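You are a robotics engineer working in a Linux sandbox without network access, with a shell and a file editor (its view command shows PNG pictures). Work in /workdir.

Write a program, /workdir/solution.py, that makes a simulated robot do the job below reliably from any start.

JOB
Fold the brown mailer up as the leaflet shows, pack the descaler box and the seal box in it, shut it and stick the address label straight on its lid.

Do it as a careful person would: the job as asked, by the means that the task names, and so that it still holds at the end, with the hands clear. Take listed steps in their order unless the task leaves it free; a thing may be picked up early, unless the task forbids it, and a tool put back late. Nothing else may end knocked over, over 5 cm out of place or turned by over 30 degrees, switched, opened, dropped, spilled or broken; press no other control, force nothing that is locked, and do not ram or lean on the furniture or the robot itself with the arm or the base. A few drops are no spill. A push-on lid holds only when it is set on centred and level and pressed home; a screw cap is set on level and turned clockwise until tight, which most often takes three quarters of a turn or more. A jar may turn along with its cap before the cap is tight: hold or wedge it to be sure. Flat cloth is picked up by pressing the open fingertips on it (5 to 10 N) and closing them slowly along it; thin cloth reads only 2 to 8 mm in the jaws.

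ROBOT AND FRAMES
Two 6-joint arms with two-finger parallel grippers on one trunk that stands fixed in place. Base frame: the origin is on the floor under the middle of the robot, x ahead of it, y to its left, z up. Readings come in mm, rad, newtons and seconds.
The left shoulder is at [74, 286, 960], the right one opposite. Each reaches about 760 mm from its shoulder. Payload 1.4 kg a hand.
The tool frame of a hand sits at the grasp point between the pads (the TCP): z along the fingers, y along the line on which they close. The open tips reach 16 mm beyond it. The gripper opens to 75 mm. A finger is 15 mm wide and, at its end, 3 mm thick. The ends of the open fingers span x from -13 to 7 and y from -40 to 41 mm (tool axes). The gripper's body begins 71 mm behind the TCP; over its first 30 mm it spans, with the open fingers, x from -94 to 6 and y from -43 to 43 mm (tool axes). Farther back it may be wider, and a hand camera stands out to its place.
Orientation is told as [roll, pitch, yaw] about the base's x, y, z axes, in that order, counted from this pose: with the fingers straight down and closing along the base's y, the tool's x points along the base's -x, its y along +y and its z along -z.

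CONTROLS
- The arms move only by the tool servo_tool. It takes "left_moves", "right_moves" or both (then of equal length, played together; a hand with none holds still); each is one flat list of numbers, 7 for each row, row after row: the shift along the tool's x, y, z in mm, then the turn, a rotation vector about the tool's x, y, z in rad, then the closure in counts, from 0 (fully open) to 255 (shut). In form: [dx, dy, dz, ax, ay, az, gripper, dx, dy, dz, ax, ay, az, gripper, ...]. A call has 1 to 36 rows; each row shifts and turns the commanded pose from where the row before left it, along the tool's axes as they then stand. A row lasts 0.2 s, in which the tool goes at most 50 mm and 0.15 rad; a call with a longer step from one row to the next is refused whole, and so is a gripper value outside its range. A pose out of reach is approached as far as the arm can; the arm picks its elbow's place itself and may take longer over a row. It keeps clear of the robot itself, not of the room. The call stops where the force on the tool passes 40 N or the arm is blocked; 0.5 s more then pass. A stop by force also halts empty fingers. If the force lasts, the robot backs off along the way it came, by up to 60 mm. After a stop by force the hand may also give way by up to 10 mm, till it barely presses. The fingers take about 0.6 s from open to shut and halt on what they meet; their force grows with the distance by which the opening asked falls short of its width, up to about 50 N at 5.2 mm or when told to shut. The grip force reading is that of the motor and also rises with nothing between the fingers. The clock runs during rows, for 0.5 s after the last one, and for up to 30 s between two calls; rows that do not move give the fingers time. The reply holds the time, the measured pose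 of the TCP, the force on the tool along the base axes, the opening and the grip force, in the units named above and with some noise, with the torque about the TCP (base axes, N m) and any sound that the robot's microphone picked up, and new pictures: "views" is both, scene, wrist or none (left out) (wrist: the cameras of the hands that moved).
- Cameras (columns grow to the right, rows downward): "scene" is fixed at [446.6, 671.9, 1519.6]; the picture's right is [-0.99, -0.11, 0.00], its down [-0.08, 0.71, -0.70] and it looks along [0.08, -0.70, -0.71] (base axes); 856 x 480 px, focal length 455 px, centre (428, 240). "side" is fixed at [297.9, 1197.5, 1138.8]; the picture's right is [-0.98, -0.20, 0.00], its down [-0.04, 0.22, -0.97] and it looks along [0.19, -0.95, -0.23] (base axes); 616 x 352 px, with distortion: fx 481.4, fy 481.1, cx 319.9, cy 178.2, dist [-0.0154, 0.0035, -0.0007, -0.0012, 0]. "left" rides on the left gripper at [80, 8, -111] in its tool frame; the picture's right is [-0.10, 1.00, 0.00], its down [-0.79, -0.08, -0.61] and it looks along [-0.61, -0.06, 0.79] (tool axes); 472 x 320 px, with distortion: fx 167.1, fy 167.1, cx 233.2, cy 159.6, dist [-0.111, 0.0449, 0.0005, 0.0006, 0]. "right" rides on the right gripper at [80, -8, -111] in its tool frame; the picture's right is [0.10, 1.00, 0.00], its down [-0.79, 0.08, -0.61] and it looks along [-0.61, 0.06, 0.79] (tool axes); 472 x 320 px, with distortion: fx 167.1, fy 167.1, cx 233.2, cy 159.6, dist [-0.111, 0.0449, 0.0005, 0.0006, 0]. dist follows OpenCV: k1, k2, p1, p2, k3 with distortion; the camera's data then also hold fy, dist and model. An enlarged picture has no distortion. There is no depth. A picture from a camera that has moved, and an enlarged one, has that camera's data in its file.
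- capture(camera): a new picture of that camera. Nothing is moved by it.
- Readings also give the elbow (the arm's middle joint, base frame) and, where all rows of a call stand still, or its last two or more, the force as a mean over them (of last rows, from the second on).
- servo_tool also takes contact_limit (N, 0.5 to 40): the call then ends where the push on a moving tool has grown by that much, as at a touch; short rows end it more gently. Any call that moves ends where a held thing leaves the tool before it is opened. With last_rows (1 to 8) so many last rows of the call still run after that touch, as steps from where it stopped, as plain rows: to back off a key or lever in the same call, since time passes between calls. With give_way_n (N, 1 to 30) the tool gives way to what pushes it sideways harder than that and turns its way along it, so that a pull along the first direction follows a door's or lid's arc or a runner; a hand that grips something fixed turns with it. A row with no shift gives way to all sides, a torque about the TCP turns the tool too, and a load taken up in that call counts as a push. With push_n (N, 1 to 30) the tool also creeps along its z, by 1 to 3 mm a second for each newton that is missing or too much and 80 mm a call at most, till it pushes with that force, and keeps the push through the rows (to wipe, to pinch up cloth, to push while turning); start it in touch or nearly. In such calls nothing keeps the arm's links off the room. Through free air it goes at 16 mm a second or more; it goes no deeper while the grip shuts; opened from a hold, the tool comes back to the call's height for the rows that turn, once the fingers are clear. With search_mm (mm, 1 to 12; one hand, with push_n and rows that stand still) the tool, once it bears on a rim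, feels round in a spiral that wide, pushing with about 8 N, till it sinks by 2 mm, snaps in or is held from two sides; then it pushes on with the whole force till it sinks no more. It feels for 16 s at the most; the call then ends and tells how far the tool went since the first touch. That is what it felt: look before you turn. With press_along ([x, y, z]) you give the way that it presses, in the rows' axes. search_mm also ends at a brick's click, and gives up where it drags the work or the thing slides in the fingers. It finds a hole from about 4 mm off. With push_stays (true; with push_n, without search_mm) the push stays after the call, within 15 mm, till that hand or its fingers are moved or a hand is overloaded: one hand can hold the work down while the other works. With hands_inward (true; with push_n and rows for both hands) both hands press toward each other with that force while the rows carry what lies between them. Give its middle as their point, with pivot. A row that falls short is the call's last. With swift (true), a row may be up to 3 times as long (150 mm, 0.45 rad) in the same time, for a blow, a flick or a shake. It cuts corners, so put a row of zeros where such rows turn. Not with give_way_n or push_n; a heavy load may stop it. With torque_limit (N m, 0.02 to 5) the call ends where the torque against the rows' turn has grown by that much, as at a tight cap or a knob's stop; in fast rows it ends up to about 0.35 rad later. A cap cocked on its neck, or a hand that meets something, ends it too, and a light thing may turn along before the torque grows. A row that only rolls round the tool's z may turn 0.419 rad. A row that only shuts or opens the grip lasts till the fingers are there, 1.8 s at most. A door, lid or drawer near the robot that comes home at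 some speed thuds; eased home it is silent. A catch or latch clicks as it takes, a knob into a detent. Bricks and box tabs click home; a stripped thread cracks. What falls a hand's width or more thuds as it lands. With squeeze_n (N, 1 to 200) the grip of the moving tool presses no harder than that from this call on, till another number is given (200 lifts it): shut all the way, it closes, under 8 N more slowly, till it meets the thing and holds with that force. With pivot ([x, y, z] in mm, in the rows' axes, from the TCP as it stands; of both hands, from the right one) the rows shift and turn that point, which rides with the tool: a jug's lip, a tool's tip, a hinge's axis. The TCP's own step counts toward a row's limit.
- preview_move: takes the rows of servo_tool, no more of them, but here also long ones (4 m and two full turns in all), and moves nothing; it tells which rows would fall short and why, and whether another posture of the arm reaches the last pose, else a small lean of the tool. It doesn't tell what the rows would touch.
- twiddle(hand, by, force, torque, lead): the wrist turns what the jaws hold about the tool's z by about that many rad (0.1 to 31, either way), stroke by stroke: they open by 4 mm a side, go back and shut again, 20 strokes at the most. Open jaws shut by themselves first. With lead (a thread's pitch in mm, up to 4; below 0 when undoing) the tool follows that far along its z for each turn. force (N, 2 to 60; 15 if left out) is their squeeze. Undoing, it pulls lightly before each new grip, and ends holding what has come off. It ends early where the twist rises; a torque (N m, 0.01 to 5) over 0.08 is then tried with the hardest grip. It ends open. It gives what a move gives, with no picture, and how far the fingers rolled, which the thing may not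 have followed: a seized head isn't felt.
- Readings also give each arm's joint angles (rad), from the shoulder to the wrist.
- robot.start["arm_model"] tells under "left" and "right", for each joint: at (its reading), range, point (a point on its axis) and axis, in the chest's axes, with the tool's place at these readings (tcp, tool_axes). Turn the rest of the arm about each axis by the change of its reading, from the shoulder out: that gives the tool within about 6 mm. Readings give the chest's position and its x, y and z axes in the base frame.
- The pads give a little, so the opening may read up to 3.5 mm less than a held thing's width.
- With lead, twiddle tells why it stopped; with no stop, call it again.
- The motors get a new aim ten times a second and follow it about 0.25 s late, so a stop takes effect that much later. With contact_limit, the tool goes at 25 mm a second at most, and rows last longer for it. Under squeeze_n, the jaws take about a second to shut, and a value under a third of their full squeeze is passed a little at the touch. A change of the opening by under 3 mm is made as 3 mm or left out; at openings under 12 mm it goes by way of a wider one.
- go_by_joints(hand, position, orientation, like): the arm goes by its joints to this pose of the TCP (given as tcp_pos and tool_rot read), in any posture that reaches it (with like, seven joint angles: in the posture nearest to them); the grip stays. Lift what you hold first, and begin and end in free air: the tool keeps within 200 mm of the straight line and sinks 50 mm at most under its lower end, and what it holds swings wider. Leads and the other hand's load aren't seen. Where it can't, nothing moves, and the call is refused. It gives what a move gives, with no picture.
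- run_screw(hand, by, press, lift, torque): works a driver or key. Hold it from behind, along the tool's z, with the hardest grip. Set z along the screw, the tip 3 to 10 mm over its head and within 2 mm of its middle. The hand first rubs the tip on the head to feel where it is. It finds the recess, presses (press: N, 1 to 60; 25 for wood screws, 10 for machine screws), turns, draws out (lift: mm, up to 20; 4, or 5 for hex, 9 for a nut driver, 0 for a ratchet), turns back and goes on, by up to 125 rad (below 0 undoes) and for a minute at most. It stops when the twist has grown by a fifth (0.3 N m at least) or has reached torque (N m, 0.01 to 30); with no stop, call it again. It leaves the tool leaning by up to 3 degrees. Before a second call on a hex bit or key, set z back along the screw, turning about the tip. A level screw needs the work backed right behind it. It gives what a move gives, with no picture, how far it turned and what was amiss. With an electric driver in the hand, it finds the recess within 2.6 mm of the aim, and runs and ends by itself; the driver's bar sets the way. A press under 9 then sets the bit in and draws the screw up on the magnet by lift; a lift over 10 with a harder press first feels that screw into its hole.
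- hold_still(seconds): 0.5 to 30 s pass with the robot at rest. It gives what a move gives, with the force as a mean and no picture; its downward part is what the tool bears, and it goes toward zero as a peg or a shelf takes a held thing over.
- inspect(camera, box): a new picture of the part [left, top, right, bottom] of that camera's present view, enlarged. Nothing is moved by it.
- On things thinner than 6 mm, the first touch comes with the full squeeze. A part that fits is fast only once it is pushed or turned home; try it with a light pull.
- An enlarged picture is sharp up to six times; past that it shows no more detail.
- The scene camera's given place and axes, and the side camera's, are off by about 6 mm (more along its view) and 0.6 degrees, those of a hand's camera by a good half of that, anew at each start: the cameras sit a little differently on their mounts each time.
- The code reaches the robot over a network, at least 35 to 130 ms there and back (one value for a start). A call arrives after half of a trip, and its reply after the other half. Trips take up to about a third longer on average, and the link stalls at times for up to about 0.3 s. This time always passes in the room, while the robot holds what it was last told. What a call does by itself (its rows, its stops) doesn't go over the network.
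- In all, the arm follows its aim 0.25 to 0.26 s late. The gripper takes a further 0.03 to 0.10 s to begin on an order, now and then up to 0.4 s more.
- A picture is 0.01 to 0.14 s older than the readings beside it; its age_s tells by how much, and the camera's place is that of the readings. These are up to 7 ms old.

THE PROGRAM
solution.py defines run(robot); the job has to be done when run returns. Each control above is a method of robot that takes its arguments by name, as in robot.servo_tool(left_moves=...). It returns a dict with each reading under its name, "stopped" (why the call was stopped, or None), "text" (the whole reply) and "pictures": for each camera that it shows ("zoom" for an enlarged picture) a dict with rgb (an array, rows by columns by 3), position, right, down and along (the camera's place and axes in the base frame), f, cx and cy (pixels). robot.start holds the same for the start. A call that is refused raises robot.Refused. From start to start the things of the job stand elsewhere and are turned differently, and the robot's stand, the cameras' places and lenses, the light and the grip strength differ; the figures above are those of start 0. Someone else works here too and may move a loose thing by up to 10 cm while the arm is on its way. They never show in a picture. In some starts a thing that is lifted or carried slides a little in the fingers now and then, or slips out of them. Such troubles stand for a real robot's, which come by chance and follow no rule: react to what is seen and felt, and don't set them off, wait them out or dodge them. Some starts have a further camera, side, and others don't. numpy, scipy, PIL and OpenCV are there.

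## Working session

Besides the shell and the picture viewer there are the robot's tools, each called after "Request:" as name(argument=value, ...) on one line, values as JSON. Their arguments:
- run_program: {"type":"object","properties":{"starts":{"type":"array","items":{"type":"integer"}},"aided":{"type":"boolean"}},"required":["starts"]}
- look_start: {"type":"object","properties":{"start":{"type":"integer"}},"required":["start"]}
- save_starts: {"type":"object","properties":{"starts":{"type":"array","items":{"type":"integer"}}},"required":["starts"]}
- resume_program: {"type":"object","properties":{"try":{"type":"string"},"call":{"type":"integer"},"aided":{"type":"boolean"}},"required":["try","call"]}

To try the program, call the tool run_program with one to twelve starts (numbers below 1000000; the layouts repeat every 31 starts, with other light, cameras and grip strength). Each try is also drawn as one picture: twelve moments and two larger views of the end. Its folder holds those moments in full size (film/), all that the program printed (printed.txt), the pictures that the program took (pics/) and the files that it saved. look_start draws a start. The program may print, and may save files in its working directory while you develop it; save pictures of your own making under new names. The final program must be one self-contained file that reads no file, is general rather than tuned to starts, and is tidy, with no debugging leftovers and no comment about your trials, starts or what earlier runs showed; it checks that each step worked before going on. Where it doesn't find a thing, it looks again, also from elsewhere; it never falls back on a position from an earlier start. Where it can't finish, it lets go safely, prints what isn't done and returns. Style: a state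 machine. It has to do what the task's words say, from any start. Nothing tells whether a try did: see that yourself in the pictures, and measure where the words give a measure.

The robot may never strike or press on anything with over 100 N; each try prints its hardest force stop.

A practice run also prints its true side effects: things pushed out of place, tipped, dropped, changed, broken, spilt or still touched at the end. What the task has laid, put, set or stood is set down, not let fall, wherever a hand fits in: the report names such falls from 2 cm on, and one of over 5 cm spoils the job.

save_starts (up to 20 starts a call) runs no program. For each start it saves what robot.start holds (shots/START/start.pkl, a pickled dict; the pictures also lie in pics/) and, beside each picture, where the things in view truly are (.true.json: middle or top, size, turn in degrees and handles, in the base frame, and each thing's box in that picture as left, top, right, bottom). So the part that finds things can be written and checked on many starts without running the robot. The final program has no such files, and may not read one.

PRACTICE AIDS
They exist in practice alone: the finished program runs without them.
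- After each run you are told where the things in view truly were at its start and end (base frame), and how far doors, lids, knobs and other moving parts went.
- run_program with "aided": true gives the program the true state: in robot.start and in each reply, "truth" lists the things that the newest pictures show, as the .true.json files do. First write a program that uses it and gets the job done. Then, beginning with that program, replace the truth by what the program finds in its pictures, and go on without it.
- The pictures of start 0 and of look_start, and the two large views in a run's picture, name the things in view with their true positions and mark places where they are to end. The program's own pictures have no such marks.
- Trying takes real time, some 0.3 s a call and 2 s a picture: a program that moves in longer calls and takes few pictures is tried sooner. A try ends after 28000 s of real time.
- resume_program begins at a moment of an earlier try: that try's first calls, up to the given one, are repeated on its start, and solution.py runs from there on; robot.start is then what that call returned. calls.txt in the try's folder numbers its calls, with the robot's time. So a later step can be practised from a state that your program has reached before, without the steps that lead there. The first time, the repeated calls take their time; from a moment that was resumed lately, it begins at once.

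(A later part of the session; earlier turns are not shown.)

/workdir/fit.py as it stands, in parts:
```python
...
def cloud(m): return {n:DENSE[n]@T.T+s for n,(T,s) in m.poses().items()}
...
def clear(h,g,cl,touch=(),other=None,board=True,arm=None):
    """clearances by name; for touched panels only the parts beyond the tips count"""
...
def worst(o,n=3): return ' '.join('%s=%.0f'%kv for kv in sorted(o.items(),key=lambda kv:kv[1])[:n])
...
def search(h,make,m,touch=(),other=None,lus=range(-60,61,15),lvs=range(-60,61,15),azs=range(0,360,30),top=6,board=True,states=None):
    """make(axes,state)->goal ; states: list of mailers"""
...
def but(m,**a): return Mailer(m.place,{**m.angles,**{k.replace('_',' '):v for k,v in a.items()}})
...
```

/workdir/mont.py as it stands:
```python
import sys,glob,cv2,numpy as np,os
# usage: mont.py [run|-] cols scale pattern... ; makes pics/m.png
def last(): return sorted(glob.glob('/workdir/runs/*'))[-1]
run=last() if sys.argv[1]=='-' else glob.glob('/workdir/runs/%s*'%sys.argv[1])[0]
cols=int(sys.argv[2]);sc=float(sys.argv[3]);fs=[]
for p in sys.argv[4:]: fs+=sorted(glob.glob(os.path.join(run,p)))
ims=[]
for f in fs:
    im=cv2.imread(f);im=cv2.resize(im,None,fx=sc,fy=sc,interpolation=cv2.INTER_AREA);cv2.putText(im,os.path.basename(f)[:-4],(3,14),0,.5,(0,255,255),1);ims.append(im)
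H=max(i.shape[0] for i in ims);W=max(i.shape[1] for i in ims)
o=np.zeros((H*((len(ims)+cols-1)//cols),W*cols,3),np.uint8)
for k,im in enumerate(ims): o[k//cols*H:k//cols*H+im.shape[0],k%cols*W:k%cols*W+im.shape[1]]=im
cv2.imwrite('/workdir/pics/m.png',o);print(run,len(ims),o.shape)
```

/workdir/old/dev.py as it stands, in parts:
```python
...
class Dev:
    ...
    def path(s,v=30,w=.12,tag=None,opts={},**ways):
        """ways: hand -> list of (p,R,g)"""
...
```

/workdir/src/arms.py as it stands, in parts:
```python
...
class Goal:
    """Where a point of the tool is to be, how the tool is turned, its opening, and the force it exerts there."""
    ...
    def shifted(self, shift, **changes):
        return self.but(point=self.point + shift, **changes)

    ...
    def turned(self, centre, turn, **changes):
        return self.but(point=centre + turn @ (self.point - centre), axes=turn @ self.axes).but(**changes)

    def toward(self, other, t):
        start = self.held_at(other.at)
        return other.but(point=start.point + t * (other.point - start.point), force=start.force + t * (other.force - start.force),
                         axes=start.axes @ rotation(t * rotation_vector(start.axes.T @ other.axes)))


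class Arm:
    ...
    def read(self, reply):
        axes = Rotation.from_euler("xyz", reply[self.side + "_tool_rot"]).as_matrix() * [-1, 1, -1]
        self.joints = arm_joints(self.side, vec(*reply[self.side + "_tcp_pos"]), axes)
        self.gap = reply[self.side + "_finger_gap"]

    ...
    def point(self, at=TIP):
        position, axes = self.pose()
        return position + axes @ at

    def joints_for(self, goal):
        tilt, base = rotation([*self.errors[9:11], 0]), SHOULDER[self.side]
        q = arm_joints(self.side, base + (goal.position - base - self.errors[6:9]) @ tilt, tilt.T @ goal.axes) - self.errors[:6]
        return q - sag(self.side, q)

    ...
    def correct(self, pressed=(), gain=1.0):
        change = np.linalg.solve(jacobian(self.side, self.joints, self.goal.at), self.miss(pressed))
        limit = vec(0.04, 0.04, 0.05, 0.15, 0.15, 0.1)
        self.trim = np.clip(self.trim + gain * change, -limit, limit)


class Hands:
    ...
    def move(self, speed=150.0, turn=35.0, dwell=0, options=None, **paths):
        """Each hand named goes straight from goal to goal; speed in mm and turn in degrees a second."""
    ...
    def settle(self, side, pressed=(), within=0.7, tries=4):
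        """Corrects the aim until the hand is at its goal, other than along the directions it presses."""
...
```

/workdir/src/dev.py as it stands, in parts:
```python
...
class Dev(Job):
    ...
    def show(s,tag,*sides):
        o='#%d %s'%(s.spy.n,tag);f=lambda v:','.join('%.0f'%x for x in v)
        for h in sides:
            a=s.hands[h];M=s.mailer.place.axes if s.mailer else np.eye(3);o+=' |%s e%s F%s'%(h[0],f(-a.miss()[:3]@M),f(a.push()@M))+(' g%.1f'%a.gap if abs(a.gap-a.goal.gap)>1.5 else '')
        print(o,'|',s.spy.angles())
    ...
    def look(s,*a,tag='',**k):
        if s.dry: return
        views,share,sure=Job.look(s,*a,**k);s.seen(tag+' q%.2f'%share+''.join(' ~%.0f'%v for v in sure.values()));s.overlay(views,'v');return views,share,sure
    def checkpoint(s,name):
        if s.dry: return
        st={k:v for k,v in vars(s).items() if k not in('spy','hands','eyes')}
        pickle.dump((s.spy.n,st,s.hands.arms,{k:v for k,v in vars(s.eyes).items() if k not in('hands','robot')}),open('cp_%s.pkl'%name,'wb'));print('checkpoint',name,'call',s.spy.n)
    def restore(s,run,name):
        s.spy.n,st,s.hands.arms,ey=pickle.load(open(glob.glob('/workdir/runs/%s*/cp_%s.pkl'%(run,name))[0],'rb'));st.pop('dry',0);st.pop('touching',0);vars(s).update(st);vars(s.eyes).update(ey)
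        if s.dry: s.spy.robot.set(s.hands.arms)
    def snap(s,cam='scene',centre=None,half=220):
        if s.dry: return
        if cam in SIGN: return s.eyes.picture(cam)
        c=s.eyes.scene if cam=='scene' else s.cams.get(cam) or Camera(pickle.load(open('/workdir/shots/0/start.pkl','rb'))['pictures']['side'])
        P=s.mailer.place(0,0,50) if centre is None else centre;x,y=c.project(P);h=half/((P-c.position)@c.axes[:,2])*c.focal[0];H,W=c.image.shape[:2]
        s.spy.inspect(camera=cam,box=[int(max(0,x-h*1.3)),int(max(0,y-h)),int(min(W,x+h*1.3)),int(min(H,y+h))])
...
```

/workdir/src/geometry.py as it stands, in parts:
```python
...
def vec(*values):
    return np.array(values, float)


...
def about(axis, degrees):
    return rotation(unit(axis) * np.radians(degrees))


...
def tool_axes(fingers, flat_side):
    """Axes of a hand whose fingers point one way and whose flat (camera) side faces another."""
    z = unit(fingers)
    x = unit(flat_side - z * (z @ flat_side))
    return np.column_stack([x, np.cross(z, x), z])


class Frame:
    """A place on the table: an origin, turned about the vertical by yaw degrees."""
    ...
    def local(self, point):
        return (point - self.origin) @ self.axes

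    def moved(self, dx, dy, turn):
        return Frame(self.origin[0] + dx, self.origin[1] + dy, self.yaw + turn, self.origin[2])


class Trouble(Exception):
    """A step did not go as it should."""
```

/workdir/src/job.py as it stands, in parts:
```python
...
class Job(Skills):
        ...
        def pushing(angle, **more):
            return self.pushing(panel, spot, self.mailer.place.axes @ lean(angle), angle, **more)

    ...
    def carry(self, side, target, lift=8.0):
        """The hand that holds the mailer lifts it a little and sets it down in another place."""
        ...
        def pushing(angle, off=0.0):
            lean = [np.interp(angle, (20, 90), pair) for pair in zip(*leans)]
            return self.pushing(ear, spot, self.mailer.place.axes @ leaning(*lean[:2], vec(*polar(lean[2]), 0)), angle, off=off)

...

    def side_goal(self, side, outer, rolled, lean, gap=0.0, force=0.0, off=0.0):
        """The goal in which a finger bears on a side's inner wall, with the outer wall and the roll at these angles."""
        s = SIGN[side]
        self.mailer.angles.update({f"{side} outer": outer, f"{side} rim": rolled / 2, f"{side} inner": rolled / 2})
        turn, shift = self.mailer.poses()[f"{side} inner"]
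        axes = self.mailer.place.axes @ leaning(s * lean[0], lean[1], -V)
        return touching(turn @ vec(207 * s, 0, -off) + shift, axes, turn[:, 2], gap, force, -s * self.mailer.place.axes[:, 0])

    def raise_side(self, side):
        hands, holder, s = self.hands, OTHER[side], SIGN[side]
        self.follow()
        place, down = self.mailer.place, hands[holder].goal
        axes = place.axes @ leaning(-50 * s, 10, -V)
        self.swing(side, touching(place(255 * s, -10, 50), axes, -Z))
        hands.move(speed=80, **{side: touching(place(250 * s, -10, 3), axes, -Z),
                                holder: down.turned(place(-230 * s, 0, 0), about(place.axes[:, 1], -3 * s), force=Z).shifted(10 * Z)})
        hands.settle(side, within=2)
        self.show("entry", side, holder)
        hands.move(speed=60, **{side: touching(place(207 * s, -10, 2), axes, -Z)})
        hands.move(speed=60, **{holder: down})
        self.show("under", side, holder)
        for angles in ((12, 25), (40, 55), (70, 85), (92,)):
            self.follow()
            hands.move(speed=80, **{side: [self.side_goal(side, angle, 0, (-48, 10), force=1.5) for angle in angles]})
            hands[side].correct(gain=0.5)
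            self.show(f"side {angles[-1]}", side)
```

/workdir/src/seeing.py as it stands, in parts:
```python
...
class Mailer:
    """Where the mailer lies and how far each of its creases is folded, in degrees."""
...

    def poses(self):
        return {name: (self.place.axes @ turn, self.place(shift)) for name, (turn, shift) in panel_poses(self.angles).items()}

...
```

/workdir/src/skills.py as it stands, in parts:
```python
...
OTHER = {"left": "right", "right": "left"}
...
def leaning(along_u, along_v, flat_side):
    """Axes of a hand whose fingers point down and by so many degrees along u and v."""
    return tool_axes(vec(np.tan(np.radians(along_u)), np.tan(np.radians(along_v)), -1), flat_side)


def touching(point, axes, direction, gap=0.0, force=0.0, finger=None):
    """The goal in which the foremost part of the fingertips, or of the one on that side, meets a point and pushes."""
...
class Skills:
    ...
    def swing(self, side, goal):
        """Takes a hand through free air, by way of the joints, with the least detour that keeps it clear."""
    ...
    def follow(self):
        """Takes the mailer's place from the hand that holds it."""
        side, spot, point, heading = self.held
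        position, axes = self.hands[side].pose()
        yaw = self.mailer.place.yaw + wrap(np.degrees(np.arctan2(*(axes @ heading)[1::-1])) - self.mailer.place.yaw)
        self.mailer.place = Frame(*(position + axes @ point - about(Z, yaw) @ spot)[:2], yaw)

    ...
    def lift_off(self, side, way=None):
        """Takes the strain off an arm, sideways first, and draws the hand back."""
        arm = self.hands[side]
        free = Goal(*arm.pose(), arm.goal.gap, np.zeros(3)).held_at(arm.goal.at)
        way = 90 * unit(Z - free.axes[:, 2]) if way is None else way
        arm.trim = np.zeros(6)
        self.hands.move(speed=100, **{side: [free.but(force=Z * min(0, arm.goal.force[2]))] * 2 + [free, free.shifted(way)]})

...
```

```bash
cd /workdir
cat > /tmp/s1.py <<'EOF'
import sys; sys.path.insert(0,'/workdir')
from fit import *
A=dict(front=90,back=75,lid=-20);A.update({'right front ear':90,'right back ear':90,'right outer':90})
T=('right inner','right rim','right outer','right front ear','right back ear')
for x,y,yaw in itertools.product((350,380,410),(215,245),(-90,-70,-50)):
    m=Mailer(Frame(x,y,yaw),A);cl=cloud(but(m,right_rim=90,right_inner=90));cl={k:v for k,v in cl.items() if k not in T}
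    hs=[(min(v for k,v in clear('left',Goal(m.point('front',-55,-101),m.place.axes@leaning(l,0,-U),3,at=(0,0,0)),cl,('front',)).items() if k!='front'),l) for l in (15,25,32)]
    hold=Goal(m.point('front',-55,-101),m.place.axes@leaning(25,0,-U),3,at=(0,0,0));best=[]
    for lv in range(15,56,5):
        o={}
        for p,lu,gap in ((m.place(95,0,24),0,8),(m.place(76,0,50),-12,50)):
            for k,v in clear('right',Goal(p,m.place.axes@leaning(lu,lv,-V),gap),cl,(),hold).items(): o[k]=min(v,o.get(k,99))
        best.append((min(o.values()),lv,o))
    b=max(best,key=lambda t:t[0]);print(x,y,yaw,'hold',[int(h[0]) for h in hs],'lv',b[1],worst(b[2],3))
EOF
python3 /tmp/s1.py
```

```text
350 215 -90 hold [25, 19, 15] lv 30 trunk=23 front=25 arms=33
350 215 -70 hold [25, 19, 15] lv 30 front=25 arms=33 board=34
350 215 -50 hold [9, 0, -4] lv 25 board=16 flap=17 lid=25
350 245 -90 hold [25, 19, 13] lv 30 trunk=23 front=25 arms=33
350 245 -70 hold [25, 19, 15] lv 30 front=25 arms=33 flap=34
350 245 -50 hold [9, 0, -4] lv 30 front=25 joint=27 arms=33
380 215 -90 hold [25, 19, 15] lv 30 front=25 arms=33 flap=34
380 215 -70 hold [25, 19, 15] lv 30 front=25 arms=33 board=34
380 215 -50 hold [25, 19, 15] lv 25 joint=16 board=16 flap=17
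380 245 -90 hold [25, 19, 14] lv 30 front=25 joint=26 arms=33
380 245 -70 hold [25, 19, 15] lv 30 front=25 joint=27 arms=33
380 245 -50 hold [25, 19, 15] lv 35 front=19 joint=30 arms=31
410 215 -90 hold [25, 19, 15] lv 30 front=25 joint=33 arms=33
410 215 -70 hold [25, 19, 15] lv 30 front=25 joint=32 arms=33
410 215 -50 hold [25, 19, 15] lv 30 board=8 joint=17 front=25
410 245 -90 hold [25, 19, 15] lv 35 front=19 joint=24 arms=31
410 245 -70 hold [25, 19, 15] lv 35 front=19 joint=28 arms=31
410 245 -50 hold [25, 19, 15] lv 35 joint=17 front=19 arms=31
```

```bash
cd /workdir && python3 - <<'EOF'
s=open('src/job.py').read()
s=s[:s.index("    def side_goal")]
s+='''    def raise_side(self, side):
        hands, holder, s = self.hands, OTHER[side], SIGN[side]
        self.follow()
        place, down = self.mailer.place, hands[holder].goal
        axes = place.axes @ leaning(-50 * s, 12, -V)

        def wedge(u, height, force=0.0):
            return touching(place(u * s, -10, height), axes, -Z).but(force=place.axes @ (-s * force * U))

        self.swing(side, wedge(252, 50))
        hands.move(speed=80, **{side: wedge(248, 3),
                                holder: down.turned(place(-230 * s, 0, 0), about(place.axes[:, 1], -3 * s), force=Z).shifted(8 * Z)})
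        hands.settle(side, within=2)
        self.show("entry", side, holder)
        hands.move(speed=60, **{side: [wedge(205, 2), wedge(165, 2, 1)]})
        self.show("deep", side, holder)
        hands.move(speed=60, **{holder: down, side: wedge(148, 4, 3)})
        self.show("under", side, holder)
        for angles in ((20, 35), (50, 65), (80, 95), (102,)):
            self.follow()
            hands.move(speed=80, **{side: [self.pushing(f"{side} outer", (148 * s, -5), axes, angle) for angle in angles]})
            hands[side].correct(gain=0.5)
            self.show(f"side {angles[-1]}", side)
        hands.move(speed=80, **{side: [self.pushing(f"{side} outer", (148 * s, -5), axes, angle, off=3) for angle in (80, 55)]})
        self.lift_off(side, place.axes @ vec(45 * s, 0, 25))
        self.mailer.angles.update({f"{side} outer": 52, f"{side} rim": 45})

    def straddling(self, side, outer_tip, lean, gap, force=0.0):
        """The goal with the fingers across a side wall, the outer fingertip at a distance from the middle and a height."""
        s, place = SIGN[side], self.mailer.place
        axes = place.axes @ about(V, s * lean) @ leaning(0, 32, -V)
        at = TIP + Y * gap / 2 * np.sign(axes[:, 1] @ place.axes[:, 0] * s)
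        return Goal(place(s * outer_tip[0], 8, outer_tip[1]), axes, gap, at, place.axes @ (-s * force * U))
'''
open('src/job.py','w').write(s)
EOF
cat > solution.py <<'EOF'
import sys; sys.path.insert(0,'/workdir/src')
from dev import *
@experiment
def run(d):
    d.restore('042_start0','E');H=d.hands
    d.touching=('front','right inner','right outer','right rim')
    d.raise_side('right');d.show('released');d.snap('side')
    P=d.mailer.place;g=H['right'].goal;H.move(right=g.shifted(vec(0,-70,30)))
    d.touching=tuple(PANELS);d.carry('left',Frame(395,250,-82));d.show('carried','left');d.follow()
    d.look({'back':8,'lid':8,'right outer':10,'right rim':20},4);d.checkpoint('S')
    d.touching=('front','right inner','right outer','right rim','right front ear','right back ear')
    S=lambda *a:d.straddling('right',*a)
    H.move(right=S((190,52),55,55));H.settle('right',within=2);d.show('start','right')
    for i,a in enumerate((((140,47),55,55,1),((124,51),55,55,2),((110,55),52,55,3),((99,56),45,55,3),((99,55),30,52,3),((99,50),15,50,3),((99,42),0,44,3),((99,28),0,32,3))):
        d.follow();H.move(speed=60,right=S(*a));H['right'].correct(gain=.5);d.show('roll %d'%i,'right')
        if i in(3,5,7): d.snap('side',half=150)
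    g=S((95,25),0,0)
    H.heard='';H.move(right=g,dwell=6,options=dict(squeeze_n=40));d.show('pinched','right');print('click' in H.heard.lower());d.snap('side',half=150)
    H.move(right=g.but(gap=40,at=TIP),dwell=3);d.show('opened','right');H.move(right=g.shifted(-90*g.axes[:,2],gap=40,at=TIP));d.show('out','right');d.snap()
EOF
python3 mock.py 0
```

```text
MOCK swing 59 {'right board': -9}
MOCK raise_side 149 {'right board': -30}
MOCK raise_side 153 {'right board': -30}
MOCK run 13 {'right board': -15}
MOCK run 15 {'right board': -15}
MOCK run 15 {'arms(aim)': -3, 'arms': 1}
MOCK run 18 {'arms(aim)': -3, 'arms': -4}
MOCK run 19 {'arms': 2}
mock done
```

Request:
resume_program(try="042_start0", call=245, aided=true)

```text
start 0: the program ran to its end; ended at 414 s after 8 calls; force stops 0; side effects: sp box front is still touched; sp box right roll is still touched; sp box right inner is still touched; picture: runs/044_start0/film.png
truly, at the start (base frame, mm): brown mailer middle [424.0, 115.0, 741.0], turned -84.0 degrees; descaler box middle [561.0, -416.0, 762.0], turned -17.0 degrees; brown mailer inside top [428.0, 115.0, 743.0], turned -84.0 degrees; seal box middle [586.0, -335.0, 761.0], turned -17.0 degrees; address label middle [616.0, -241.0, 827.0], turned -17.0 degrees; brown mailer right front ear middle [345.0, -16.0, 741.0], turned to -0.0 degrees (shut 90.0, open 0.0); brown mailer front wall middle [332.0, 106.0, 741.0], turned to 0.0 degrees (shut 90.0, open 0.0); brown mailer right outer wall middle [437.0, -15.0, 741.0], turned to 0.0 degrees (shut 90.0, open 0.0); brown mailer right wall top middle [440.0, -49.0, 741.0], turned to 0.0 degrees (shut 90.0, open 0.0); brown mailer left front ear middle [321.0, 228.0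, 741.0], turned to -0.0 degrees (shut 90.0, open 0.0); brown mailer right inner wall middle [443.0, -84.0, 741.0], turned to 0.0 degrees (shut 90.0, open 0.0); brown mailer left outer wall middle [412.0, 244.0, 741.0], turned to 0.0 degrees (shut 90.0, open 0.0); brown mailer right back ear middle [527.0, 2.0, 741.0], turned to 0.0 degrees (shut 90.0, open 0.0); brown mailer back wall middle [517.0, 124.0, 741.0], turned to -0.0 degrees (shut 90.0, open 0.0); brown mailer left wall top middle [408.0, 279.0, 741.0], turned to 0.0 degrees (shut 90.0, open 0.0); brown mailer left inner wall middle [405.0, 313.0, 741.0], turned to 0.0 degrees (shut 90.0, open 0.0)
truly, at the end (base frame, mm): brown mailer middle [420.0, 383.0, 743.0], turned -79.0 degrees; descaler box middle [561.0, -416.0, 762.0], turned -17.0 degrees; brown mailer inside top [424.0, 384.0, 745.0], turned -79.0 degrees; seal box middle [586.0, -335.0, 761.0], turned -17.0 degrees; address label middle [616.0, -241.0, 827.0], turned -17.0 degrees; brown mailer right inner wall middle [454.0, 211.0, 787.0], turned to 9.3 degrees (shut 90.0, open 0.0); brown mailer right wall top middle [452.0, 224.0, 756.0], turned to 48.5 degrees (shut 90.0, open 0.0); brown mailer front wall middle [358.0, 371.0, 774.0], turned to 86.8 degrees (shut 90.0, open 0.0); brown mailer right outer wall middle [445.0, 256.0, 747.0], turned to 11.1 degrees (shut 90.0, open 0.0); brown mailer right front ear middle [403.0, 269.0, 773.0], turned to 61.3 degrees (shut 90.0, open 0.0); brown mailer left front ear middle [334.0, 491.0, 775.0], turned to -1.0 degrees (shut 90.0, open 0.0); brown mailer right back ear middle [494.0, 291.0, 780.0], turned to 69.6 degrees (shut 90.0, open 0.0); brown mailer left outer wall middle [395.0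, 511.0, 746.0], turned to 0.5 degrees (shut 90.0, open 0.0); brown mailer left wall top middle [388.0, 545.0, 747.0], turned to 0.2 degrees (shut 90.0, open 0.0); brown mailer back wall middle [496.0, 398.0, 771.0], turned to 60.4 degrees (shut 90.0, open 0.0); brown mailer left back ear middle [473.0, 518.0, 771.0], turned to -4.3 degrees (shut 90.0, open 0.0)
truly, parts that move: brown mailer right front ear turns from 90 (shut) to 0 (open) degrees: -0 at the start, -0 to 61.3 on the way, 61.3 at the end; brown mailer front wall turns from 90 (shut) to 0 (open) degrees: 0 at the start, 0 to 89.9 on the way, 86.8 at the end; brown mailer right outer wall turns from 90 (shut) to 0 (open) degrees: 0 at the start, 0 to 11.1 on the way, 11.1 at the end; brown mailer right wall top turns from 90 (shut) to 0 (open) degrees: 0 at the start, 0 to 48.5 on the way, 48.5 at the end; brown mailer left front ear turns from 90 (shut) to 0 (open) degrees: -0 at the start, -1 to -0 on the way, -1 at the end; brown mailer right inner wall turns from 90 (shut) to 0 (open) degrees: 0 at the start, 0 to 17.5 on the way, 9.3 at the end; brown mailer left outer wall turns from 90 (shut) to 0 (open) degrees: 0 at the start, 0 to 2.1 on the way, 0.5 at the end; brown mailer right back ear turns from 90 (shut) to 0 (open) degrees: 0 at the start, 0 to 69.8 on the way, 69.6 at the end
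#247 entry |r e0,-2,1 F0,-0,0 |l e3,-5,-1 F1,0,2 g2.3 | 410,318,755 y-90 t7 B=60 F=83 lbe=-3 lfe=-1 LO=2 rbe?69 rfe=60
#248 deep |r e19,10,-1 F-9,0,-3 |l e-18,-4,-1 F5,1,2 g2.3 | 412,344,751 y-88 t7 B=60 F=83 lbe=-4 lfe=-1 rbe=69 rfe=60 RI=6 RO=5 RT=7
#249 under |r e2,7,5 F-4,-0,-1 |l e-17,-5,-1 F4,0,-8 g2.3 | 411,340,742 y-88 B=60 F=89 lbe=-4 lfe=-1 rbe=69 rfe=60 RI=17 RO=5 RT=34
#250 side 35 |r e26,10,-13 F-9,0,-0 | 415,343,742 y-87 B=60 F=88 lbe=-4 lfe=-1 rbe=69 rfe=60 RI=15 RO=7 RT=37
#251 side 65 |r e35,10,-28 F-14,0,-1 | 419,356,742 y-85 B=60 F=87 lbe=-4 lfe=-1 rbe=69 rfe=60 RI=12 RO=10 RT=41
#252 side 95 |r e44,20,-34 F-18,-0,-2 | 420,383,743 y-79 t1 B=60 F=86 lbe=-4 lfe=-1 rbe=69 rfe=61 RI=9 RO=11 RT=48
TROUBLE the right hand cannot reach [427. 292. 790.] ['File "solution.py", line 7, in run', 'File "/workdir/src/job.py", line 159, in raise_side']
#252 trouble |l e-49,4,1 F9,0,-6 g3.0 |r e46,16,-34 F-18,1,-2 | 420,383,743 y-79 t1 B=60 F=86 lbe=-4 lfe=-1 rbe=69 rfe=61 RI=9 RO=11 RT=48
```

```bash
cd /workdir && python3 - <<'EOF'
s=open('src/job.py').read()
a=s.index("        hands.move(speed=60, **{side: [wedge(205, 2)");b=s.index('        self.show("under", side, holder)\n        for angles in ((20')
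s=s[:a]+'''        hands.move(speed=80, **{side: [wedge(*spot) for spot in ((215, 3), (213, 22), (206, 45), (188, 62), (163, 68))]})
        self.show("inner up", side, holder)
        hands.move(speed=80, **{side: [wedge(*spot) for spot in ((185, 50), (192, 4))]})
        hands.settle(side, within=2)
        hands.move(speed=60, **{side: wedge(150, 2, 0.5)})
        self.show("deep", side, holder)
        hands.move(speed=60, **{holder: down, side: wedge(149, 4, 2)})
'''+s[b:]
s=s.replace('f"{side} rim": 45}','f"{side} rim": 80}')
open('src/job.py','w').write(s)
s=open('solution.py').read()
s=s.replace("S((190,52),55,55)","S((180,58),48,55)").replace("((140,47),55,55,1),((124,51),55,55,2),((110,55),52,55,3),((99,56),45,55,3),((99,55),30,52,3)","((140,47),48,55,1),((124,51),45,55,2),((110,55),40,55,3),((99,56),35,55,3),((99,55),25,52,3)").replace("((99,50),15,50,3)","((99,50),12,50,3)")
open('solution.py','w').write(s)
EOF
python3 mock.py 0
```

```text
MOCK swing 59 {'right board': -9}
MOCK raise_side 149 {'right board': -30}
MOCK raise_side 153 {'right board': -30}
MOCK raise_side 155 {'right board': -12}
MOCK raise_side 157 {'right board': -11}
MOCK run 13 {'right board': -3}
MOCK run 15 {'right board': -1}
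MOCK run 15 {'arms(aim)': -7, 'arms': -3}
MOCK run 18 {'arms(aim)': -3, 'arms': -4}
MOCK run 19 {'arms': 2}
mock done
```

Request:
resume_program(try="042_start0", call=245, aided=true)

```text
start 0: the program ran to its end; ended at 447 s after 37 calls; force stops 0; side effects: sp box front is still touched; picture: runs/045_start0/film.png
truly, at the start (base frame, mm): brown mailer middle [424.0, 115.0, 741.0], turned -84.0 degrees; descaler box middle [561.0, -416.0, 762.0], turned -17.0 degrees; brown mailer inside top [428.0, 115.0, 743.0], turned -84.0 degrees; seal box middle [586.0, -335.0, 761.0], turned -17.0 degrees; address label middle [616.0, -241.0, 827.0], turned -17.0 degrees; brown mailer right front ear middle [345.0, -16.0, 741.0], turned to -0.0 degrees (shut 90.0, open 0.0); brown mailer front wall middle [332.0, 106.0, 741.0], turned to 0.0 degrees (shut 90.0, open 0.0); brown mailer right outer wall middle [437.0, -15.0, 741.0], turned to 0.0 degrees (shut 90.0, open 0.0); brown mailer right wall top middle [440.0, -49.0, 741.0], turned to 0.0 degrees (shut 90.0, open 0.0); brown mailer left front ear middle [321.0, 228.0, 741.0], turned to -0.0 degrees (shut 90.0, open 0.0); brown mailer right inner wall middle [443.0, -84.0, 741.0], turned to 0.0 degrees (shut 90.0, open 0.0); brown mailer left outer wall middle [412.0, 244.0, 741.0], turned to 0.0 degrees (shut 90.0, open 0.0); brown mailer right back ear middle [527.0, 2.0, 741.0], turned to 0.0 degrees (shut 90.0, open 0.0); brown mailer back wall middle [517.0, 124.0, 741.0], turned to -0.0 degrees (shut 90.0, open 0.0); brown mailer left wall top middle [408.0, 279.0, 741.0], turned to 0.0 degrees (shut 90.0, open 0.0); brown mailer left inner wall middle [405.0, 313.0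, 741.0], turned to 0.0 degrees (shut 90.0, open 0.0)
truly, at the end (base frame, mm): brown mailer middle [376.0, 210.0, 745.0], turned -85.0 degrees; descaler box middle [561.0, -416.0, 762.0], turned -17.0 degrees; brown mailer inside top [380.0, 210.0, 746.0], turned -85.0 degrees; seal box middle [586.0, -335.0, 761.0], turned -17.0 degrees; address label middle [616.0, -241.0, 827.0], turned -17.0 degrees; brown mailer front wall middle [315.0, 205.0, 776.0], turned to 89.6 degrees (shut 90.0, open 0.0); brown mailer right front ear middle [351.0, 109.0, 778.0], turned to 82.3 degrees (shut 90.0, open 0.0); brown mailer right back ear middle [441.0, 112.0, 787.0], turned to 69.8 degrees (shut 90.0, open 0.0); brown mailer right outer wall middle [388.0, 83.0, 761.0], turned to 23.2 degrees (shut 90.0, open 0.0); brown mailer left front ear middle [303.0, 327.0, 771.0], turned to -1.0 degrees (shut 90.0, open 0.0); brown mailer right wall top middle [391.0, 52.0, 776.0], turned to 15.4 degrees (shut 90.0, open 0.0); brown mailer right inner wall middle [393.0, 26.0, 798.0], turned to -1.4 degrees (shut 90.0, open 0.0); brown mailer left outer wall middle [364.0, 339.0, 742.0], turned to 1.8 degrees (shut 90.0, open 0.0); brown mailer back wall middle [454.0, 218.0, 772.0], turned to 58.6 degrees (shut 90.0, open 0.0); brown mailer left wall top middle [361.0, 374.0, 742.0], turned to 1.3 degrees (shut 90.0, open 0.0); brown mailer right lid wing middle [528.0, 116.0, 839.0], turned to -0.0 degrees (shut 90.0, open 0.0)
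truly, parts that move: brown mailer right front ear turns from 90 (shut) to 0 (open) degrees: -0 at the start, -0 to 101.4 on the way, 82.3 at the end; brown mailer front wall turns from 90 (shut) to 0 (open) degrees: 0 at the start, 0 to 89.9 on the way, 89.6 at the end; brown mailer right outer wall turns from 90 (shut) to 0 (open) degrees: 0 at the start, 0 to 91 on the way, 23.2 at the end; brown mailer right wall top turns from 90 (shut) to 0 (open) degrees: 0 at the start, 0 to 44.2 on the way, 15.4 at the end; brown mailer left front ear turns from 90 (shut) to 0 (open) degrees: -0 at the start, -1 to -0 on the way, -1 at the end; brown mailer right inner wall turns from 90 (shut) to 0 (open) degrees: 0 at the start, -1.5 to 13.7 on the way, -1.4 at the end; brown mailer left outer wall turns from 90 (shut) to 0 (open) degrees: 0 at the start, 0 to 2.3 on the way, 1.8 at the end; brown mailer right back ear turns from 90 (shut) to 0 (open) degrees: 0 at the start, 0 to 97.3 on the way, 69.8 at the end
t1 B=60 F=87 lbe=-4 lfe=-1 rbe=69 rfe=59 RI=10 RO=9 RT=41
#256 side 35 |r e16,-0,-22 F-6,-1,3 | 413,331,743 y-88 t1 B=60 F=87 lbe=-4 lfe=-1 rbe=69 rfe=60 RI=9 RO=10 RT=44
#257 side 65 |r e29,3,-38 F-10,-2,3 | 421,336,742 y-88 t1 B=60 F=85 lbe=-4 lfe=-1 rbe=69 rfe=61 RI=9 RO=13 RT=43
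#258 side 95 |r e34,12,-33 F-15,-2,2 | 435,361,743 y-87 t2 B=60 F=81 lbe=-4 lfe=-1 rbe=69 rfe=63 RI=6 RO=23 RT=37
#259 side 102 |r e-27,-1,57 F-7,-1,-0 | 430,366,743 y-85 t1 B=58 F=85 lbe?-4 lfe=-1 rbe=97 rfe=101 RI=8 RO=91 RT=42
#261 released | 423,349,742 y-88 B=58 F=88 lbe?-4 lfe=-1 rbe=74 rfe=86 RI=2 RO=64 RT=24
#266 carried |l e-1,-3,-0 F2,-1,-9 g2.3 | 376,209,745 y-85 t2 B?58 F=89 lbe?-4 lfe=-1 LO=2 LT=1 LID=-20 rbe=69 rfe=86 RI=1 RO=43 RT=20
   seen  q0.56 ~1 ~2 ~26 ~50 [377.6 204.4] -85.5 front=93 back=57 lid=-17 flap=-1 lfe=-2 lbe=-2 rfe=76 rbe=73 ro=56 rr=2
checkpoint S call 269
#271 start |r e1,0,-0 F1,-1,1 | 376,209,745 y-85 t2 B=58 F=89 lbe?-4 lfe=-1 LO=1 LT=1 LID?-20 rbe=69 rfe=80 RI=-1 RO=18 RT=14
#272 roll 0 |r e-5,-2,9 F-1,0,-1 | 376,209,745 y-85 t2 B=58 F=89 lbe?-4 lfe=-1 LO=1 LT=1 LID?-20 rbe=69 rfe=81 RI=-1 RO=19 RT=15
#273 roll 1 |r e-9,-0,10 F-1,0,-0 | 376,209,745 y-85 t2 B=58 F=89 lbe?-4 lfe=-1 LO=1 LT=1 LID?-20 rbe=69 rfe=81 RI=-1 RO=20 RT=15
#274 roll 2 |r e-13,-2,11 F-0,0,-1 | 376,209,745 y-85 t2 B=58 F=89 lbe?-4 lfe=-1 LO=1 LT=1 LID?-20 rbe=69 rfe=81 RI=-1 RO=20 RT=15
#275 roll 3 |r e-5,1,7 F-1,0,-1 | 376,209,744 y-85 t2 B=58 F=89 lbe?-4 lfe=-1 LO=1 LT=1 LID?-20 rbe=69 rfe=81 RI=-1 RO=21 RT=15
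#277 roll 4 |r e-5,-0,3 F-0,0,-0 | 376,209,744 y-85 t2 B=58 F=89 lbe?-4 lfe=-1 LO=1 LT=1 LID?-20 rbe=69 rfe=81 RI=-1 RO=21 RT=15
#278 roll 5 |r e-5,-0,3 F-0,0,-1 g51.7 | 376,209,744 y-85 t2 B=58 F=89 lbe?-4 lfe=-1 LO=1 LT=1 LID?-20 rbe=69 rfe=81 RI=-1 RO=22 RT=15
   #280 extra {'the right forearm leant on something, up to 4 N': ''}
#280 roll 6 |r e-1,1,5 F1,-0,0 | 376,210,744 y-85 t2 B=58 F=89 lbe?-4 lfe=-1 LO=1 LT=1 LID?-20 rbe=69 rfe=82 RI=-1 RO=22 RT=15
   #281 extra {'right hand out of reach, approached as far as the arm can': 'row 1 (row 1: the arm would meet the other arm; short by 9.0 mm and 0.017 rad)', 'the right forearm leant on something, up to 5 N': ''}
TROUBLE a move was cut short: row 1 (row 1: the arm would meet the other arm; short by 9.0 mm and 0.017 rad) ['File "solution.py", line 15, in run']
#281 trouble |l e-0,-3,-1 F2,-1,-9 g2.3 |r e0,0,0 F0,0,0 | 376,210,745 y-85 t2 B=58 F=89 lbe?-4 lfe=-1 LO=1 LT=1 LID?-20 rbe=69 rfe=82 RI=-1 RO=23 RT=15
```

```bash
cd /workdir && head -8 runs/045*/printed.txt; python3 mont.py - 3 0.8 'pics/*zoom.png'
```

```text
#247 entry |r e0,-1,1 F-0,-0,0 |l e3,-4,-1 F1,0,2 g2.3 | 410,317,755 y-90 t7 B=60 F=83 lbe=-3 lfe=-1 LO=1 rbe=69 rfe=60
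#248 inner up |r e13,8,-7 F-3,-1,0 |l e-5,-5,-1 F2,0,1 g2.3 | 409,328,753 y-89 t8 B=60 F=82 lbe=-3 lfe=-1 LO=1 rbe=69 rfe=60 RI=13 RO=18 RT=18
#254 deep |r e-4,2,8 F-4,-1,-1 |l e-16,-6,-1 F4,1,1 g2.3 | 408,340,751 y-89 t8 B=59 F=82 lbe=-4 lfe=-1 rbe=69 rfe=60 RI=13 RO=17 RT=19
#255 under |r e-1,1,-4 F-3,-2,2 |l e-8,-4,-0 F2,0,-9 g2.5 | 412,330,742 y-88 t1 B=60 F=87 lbe=-4 lfe=-1 rbe=69 rfe=59 RI=10 RO=9 RT=41
#256 side 35 |r e16,-0,-22 F-6,-1,3 | 413,331,743 y-88 t1 B=60 F=87 lbe=-4 lfe=-1 rbe=69 rfe=60 RI=9 RO=10 RT=44
#257 side 65 |r e29,3,-38 F-10,-2,3 | 421,336,742 y-88 t1 B=60 F=85 lbe=-4 lfe=-1 rbe=69 rfe=61 RI=9 RO=13 RT=43
#258 side 95 |r e34,12,-33 F-15,-2,2 | 435,361,743 y-87 t2 B=60 F=81 lbe=-4 lfe=-1 rbe=69 rfe=63 RI=6 RO=23 RT=37
#259 side 102 |r e-27,-1,57 F-7,-1,-0 | 430,366,743 y-85 t1 B=58 F=85 lbe?-4 lfe=-1 rbe=97 rfe=101 RI=8 RO=91 RT=42
/workdir/runs/045_start0 5 (768, 2055, 3)
```

View /workdir/pics/m.png

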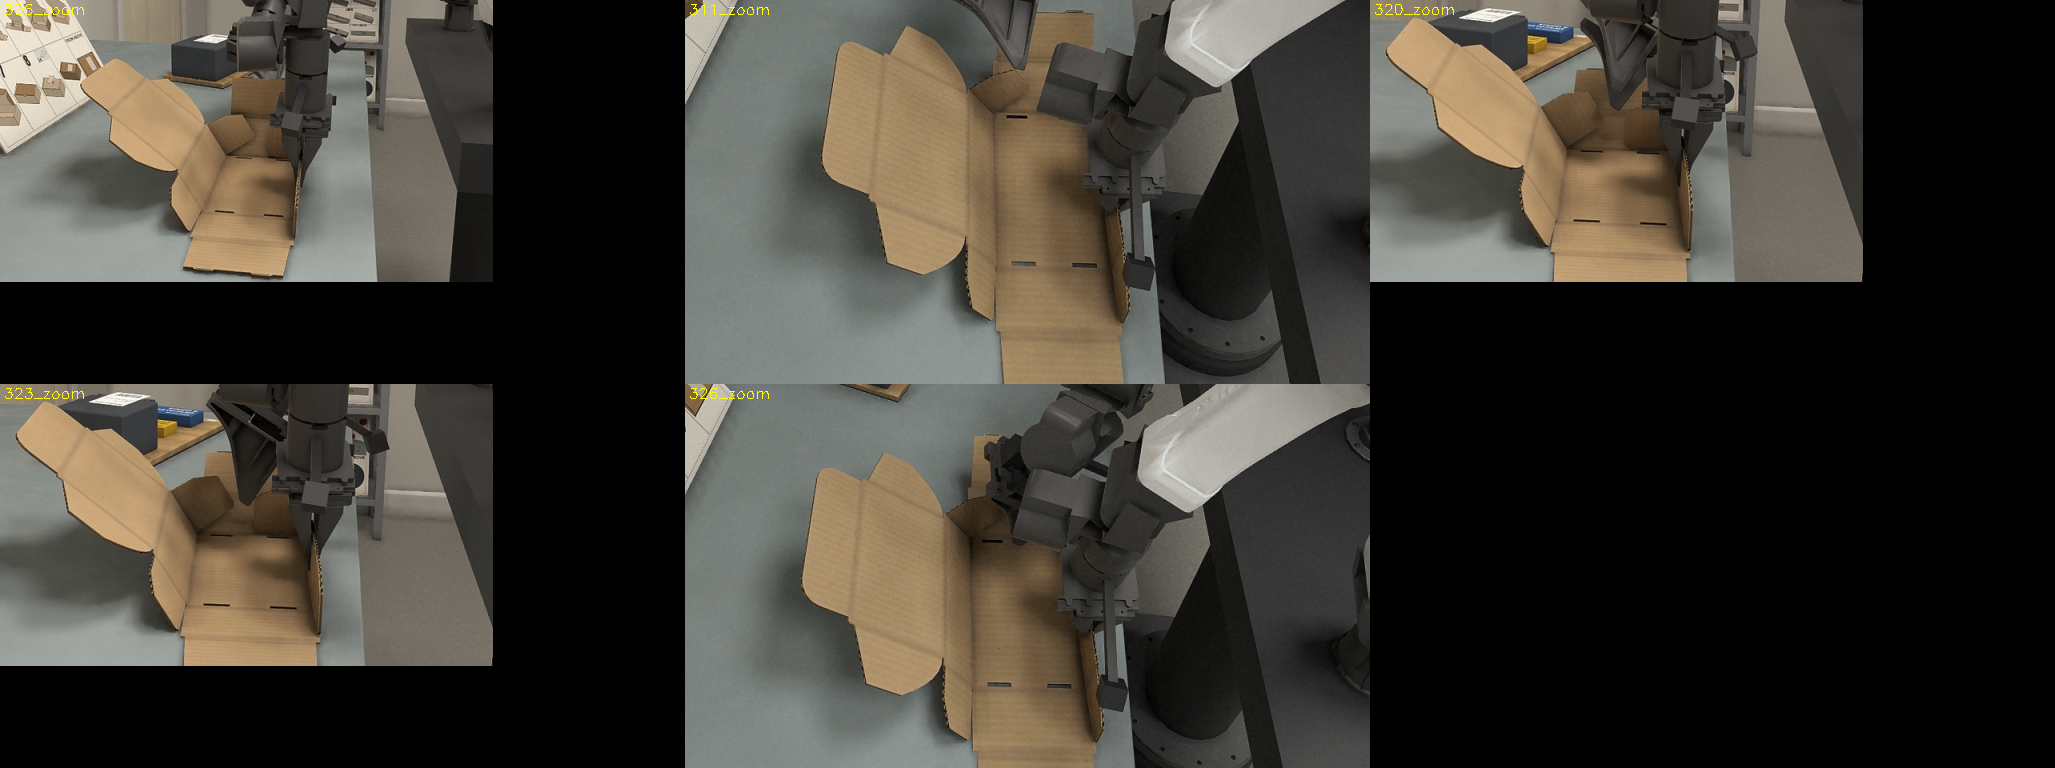

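```bash
cd /workdir
python3 - <<'EOF'
s=open('src/geometry.py').read()
s=s.replace('''        return Frame(self.origin[0] + dx, self.origin[1] + dy, self.yaw + turn, self.origin[2])
''','''        return Frame(self.origin[0] + dx, self.origin[1] + dy, self.yaw + turn, self.origin[2])

    def raised(self, height, pivot=(0, 0, 0), turn=np.eye(3)):
        """This place lifted off the table, and tilted about one of its points by a turn in its own axes."""
        other = Frame(0, 0, self.yaw)
        other.origin, other.axes = self(pivot - turn @ pivot) + height * Z, self.axes @ turn
        return other
''')
open('src/geometry.py','w').write(s)
s=open('src/arms.py').read()
s=s.replace('''    def toward(self, other, t):''','''    def carried(self, start, end, **changes):
        """This goal, moved along with a thing from one frame to another."""
        return self.but(point=end(start.local(self.point)), axes=end.axes @ start.axes.T @ self.axes, **changes)

    def toward(self, other, t):''')
open('src/arms.py','w').write(s)
s=open('src/seeing.py').read()
s=s.replace('''    def poses(self):''','''    def folded(self, angles, place=None):
        return Mailer(place or self.place, {**self.angles, **angles})

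    def gripping(self, panel, spot, skew, gap=0.0):
        """The goal with a spot of a panel between the pads. The fingers point toward its crease and along skew,
        and their flat side faces away from skew."""
        turn, shift = self.poses()[panel]
        return Goal(turn @ vec(*spot, CARD / 2) + shift, turn @ tool_axes(skew - PANELS[panel][2], -skew), gap, np.zeros(3))

    def poses(self):''')
open('src/seeing.py','w').write(s)
EOF
cat > /tmp/s1.py <<'EOF'
import sys; sys.path.insert(0,'/workdir')
from fit import *
t=lambda a:np.tan(np.radians(a))
base=dict(back=68,lid=-20)
def c(h,g,m,touch,other=None): return {k:v for k,v in clear(h,g,cloud(m),touch,other).items() if k not in touch}
for x,y,yaw in ((400,330,8),(400,330,-12),(380,330,-25)):
    m=Mailer(Frame(x,y,yaw).raised(6,vec(-120,0,0),about(V,-10)),base)
    L=m.gripping('flap',(0,268),.5*U);print(x,y,yaw,'L',worst(c('left',L,m,('flap','lid')),2),end=' ')
    for sk in (15,28):
        g=m.folded({'front':28}).gripping('front',(60,-102),-t(sk)*U,56);print('| R',sk,worst(c('right',g.shifted(-6*Z),m,('front','floor','right front ear')),2),worst(c('right',g.shifted(-6*Z-55*m.place.axes[:,1]),m,('front',)),2),end=' ')
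    print()
for x,y,yaw,F in ((400,330,-12,45),(400,320,-30,60),(400,320,-30,90),(400,310,-50,90),(420,290,-75,90),(420,290,-90,90),(380,290,-75,90)):
    m=Mailer(Frame(x,y,yaw),{**base,'front':F});print(x,y,yaw,F,[worst(c('right',m.gripping('front',(60,-102),-t(sk)*U,3),m,('front',)),2) for sk in (15,22,28,35)])
EOF
python3 /tmp/s1.py
```

```text
400 330 8 L joint=22 trunk=55 | R 15 joint=-24 table=22 joint=-31 board=9 | R 28 joint=-44 table=24 joint=-53 board=11 
400 330 -12 L joint=-10 right wing=75 | R 15 joint=2 table=22 joint=-1 board=8 | R 28 joint=-7 table=24 joint=-11 board=11 
380 330 -25 L joint=-35 right wing=75 | R 15 joint=15 table=22 board=11 joint=14 | R 28 joint=10 table=24 joint=9 board=12 
400 330 -12 45 ['joint=4 right front ear=20', 'joint=-1 right front ear=17', 'joint=-8 right front ear=14', 'joint=-14 right front ear=10']
400 320 -30 60 ['right front ear=20 joint=24', 'right front ear=17 joint=21', 'right front ear=14 joint=17', 'joint=8 right front ear=10']
400 320 -30 90 ['joint=-14 right front ear=20', 'joint=-14 right front ear=17', 'joint=-14 right front ear=14', 'joint=-14 right front ear=10']
400 310 -50 90 ['joint=-14 right front ear=20', 'joint=-14 right front ear=17', 'joint=-14 right front ear=14', 'joint=-14 right front ear=10']
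420 290 -75 90 ['joint=-14 right front ear=20', 'joint=-14 right front ear=17', 'joint=-14 right front ear=14', 'joint=-14 right front ear=10']
420 290 -90 90 ['joint=-14 right front ear=20', 'joint=-14 right front ear=17', 'joint=-14 right front ear=14', 'right front ear=10 joint=13']
380 290 -75 90 ['joint=-14 right front ear=20', 'joint=-14 right front ear=17', 'joint=-5 right front ear=14', 'right front ear=10 joint=20']
```

```bash
cd /workdir && cat > /tmp/s1.py <<'EOF'
import sys; sys.path.insert(0,'/workdir')
from fit import *
t=lambda a:np.tan(np.radians(a))
base=dict(back=68,lid=-20)
flip=lambda g:g.but(axes=g.axes*[-1,-1,1])
def c(h,g,m,touch,other=None): return {k:v for k,v in clear(h,g,cloud(m),touch,other).items() if k not in touch}
def J(h,g):
    q=ARM[h].joints_for(g);r=np.minimum(q-JOINT_LOW,JOINT_HIGH-q);return '%3d/%d'%(np.degrees(r.min()),r.argmin())
print('left on flap; skew .5 1 1.7')
for x,y,yaw in ((400,330,-12),(380,330,-25),(380,300,-25),(420,300,-25),(380,300,-40)):
    m=Mailer(Frame(x,y,yaw).raised(6,vec(-120,0,0),about(V,-10)),base)
    print(x,y,yaw,[J('left',m.gripping('flap',(-30,272),k*U)) for k in (.5,1,1.7)],'R',[J('right',m.folded({'front':28}).gripping('front',(75,-102),-t(sk)*U)) for sk in (30,40)])
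print('right holds, u=75; lean 30 35 40 | flipped 20 30 40')
for x,y,yaw,F in ((400,310,8,28),(400,310,8,60),(400,310,8,90),(380,300,-25,60),(380,300,-25,90),(400,290,-45,90),(400,290,-60,90),(400,290,-75,90),(420,290,-75,90),(400,290,-90,90),(440,280,-90,90)):
    m=Mailer(Frame(x,y,yaw),{**base,'front':F});G=lambda sk:m.gripping('front',(75,-102),-t(sk)*U,3)
    print(x,y,yaw,F,[J('right',G(k)) for k in (30,35,40)],[J('right',flip(G(k))) for k in (20,30,40)])
for k in (30,35,40): print(k,worst(c('right',G(k),m,('front',))),'|',worst(c('right',flip(G(k)),m,('front',))))
EOF
python3 /tmp/s1.py
```

```text
left on flap; skew .5 1 1.7
400 330 -12 ['-11/3', '  8/3', ' 10/4'] R ['-10/5', '-23/5']
380 330 -25 ['-38/3', '-20/3', '-11/3'] R ['  8/5', '  1/5']
380 300 -25 ['-24/3', ' -9/3', '  1/3'] R ['  6/5', '  0/5']
420 300 -25 ['-33/3', ' -8/3', ' 10/4'] R ['  3/5', ' -4/5']
380 300 -40 ['-40/3', '-42/3', '-42/3'] R [' 21/5', ' 18/5']
right holds, u=75; lean 30 35 40 | flipped 20 30 40
400 310 8 28 ['-54/5', '-57/5', '-46/5'] ['-14/2', '-14/2', '-14/2']
400 310 8 60 ['-38/5', '-43/5', '-48/5'] ['-14/2', '-14/2', '-14/2']
400 310 8 90 ['-23/5', '-25/5', '-28/5'] ['-14/2', '-14/2', '-20/3']
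380 300 -25 60 ['  9/5', '  6/5', '-14/2'] ['-14/2', '-14/2', '-14/2']
380 300 -25 90 ['-14/2', '-14/2', '-14/2'] ['-14/2', '-14/2', '-14/2']
400 290 -45 90 ['-14/2', '-14/2', '-14/2'] ['-14/2', '-14/2', '-14/2']
400 290 -60 90 ['-14/2', '-14/2', '-14/2'] ['-14/2', '-14/2', '  5/2']
400 290 -75 90 ['  2/2', ' 17/2', ' 26/2'] ['-10/5', '-10/5', '-11/5']
420 290 -75 90 ['-14/2', '  4/2', ' 17/2'] [' -8/5', ' -8/5', ' -9/5']
400 290 -90 90 [' 18/2', ' 30/2', ' 39/2'] ['-29/5', '-30/5', '-32/5']
440 280 -90 90 ['  3/2', ' 20/2', ' 31/2'] ['-25/5', '-26/5', '-28/5']
30 right front ear=-0 joint=3 board=28 | joint=-26 right front ear=-0 table=32
35 right front ear=-0 joint=20 board=23 | joint=-27 right front ear=-0 table=23
40 right front ear=-0 board=19 joint=31 | joint=-28 right front ear=-0 table=13
```

```bash
cd /workdir
cat > /tmp/s1.py <<'EOF'
import sys; sys.path.insert(0,'/workdir')
from fit import *
t=lambda a:np.tan(np.radians(a))
base={'back':66,'lid':-20,'front':90,'right front ear':75,'right back ear':75}
T=('right inner','right rim','right outer')
def c(h,g,m,touch,other=None): return {k:v for k,v in clear(h,g,cloud(m),touch,other).items() if k not in touch}
def S(o,r): return {'right outer':o,'right rim':r/2,'right inner':r/2}
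for x,y,yaw,h in ((400,330,-70,40),(400,330,-60,40),(400,300,-60,70),(390,270,-75,110),(390,250,-75,125)):
    m=Mailer(Frame(x,y,yaw).raised(h),base);H=m.gripping('front',(-62,-101),t(18)*U,3)
    g=m.folded(S(0,28)).gripping('right inner',(205,-15),t(28)*V,56)
    print(x,y,yaw,h,'L',worst(c('left',H,m,('front',)),1),'| R',worst(c('right',g.shifted(-6*Z),m,T,H),2),'|',worst(c('right',g.shifted(-6*Z+50*m.place.axes[:,0]),m,T,H),2))
for x,y,yaw in ((390,250,-75),(390,270,-75),(380,250,-85),(400,230,-75)):
  for sk in (28,36):
    m=Mailer(Frame(x,y,yaw),base);H=m.gripping('front',(-62,-101),t(18)*U,3);print(x,y,yaw,sk,end='')
    for o,r in ((20,30),(60,10),(95,-5),(55,35),(55,50)):
        s=m.folded(S(o,r));print(' |',worst(c('right',s.gripping('right inner',(205,-15),t(sk)*V,3),s,T,H),1),end='')
    print()
EOF
python3 /tmp/s1.py
```

```text
400 330 -70 40 L floor=16 | R board=-5 table=24 | board=-22 table=24
400 330 -60 40 L floor=16 | R board=-10 table=24 | board=-22 table=24
400 300 -60 70 L floor=16 | R board=-1 joint=37 | board=-15 joint=33
390 270 -75 110 L floor=16 | R board=7 right front ear=43 | board=-2 joint=44
390 250 -75 125 L floor=16 | R board=18 right front ear=43 | board=13 joint=42
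390 250 -75 28 | board=-15 | right front ear=25 | joint=8 | right front ear=29 | joint=-14
390 250 -75 36 | board=-22 | right front ear=26 | right front ear=26 | right front ear=27 | joint=21
390 270 -75 28 | board=-14 | right front ear=25 | joint=-14 | joint=22 | joint=-14
390 270 -75 36 | board=-21 | right front ear=26 | joint=17 | right front ear=27 | joint=5
380 250 -85 28 | board=-15 | right front ear=25 | joint=12 | right front ear=29 | joint=-14
380 250 -85 36 | board=-21 | right front ear=26 | right front ear=26 | right front ear=27 | joint=15
400 230 -75 28 | board=-15 | right front ear=25 | joint=19 | right front ear=29 | joint=7
400 230 -75 36 | board=-22 | right front ear=26 | right front ear=26 | right front ear=27 | right front ear=23
```

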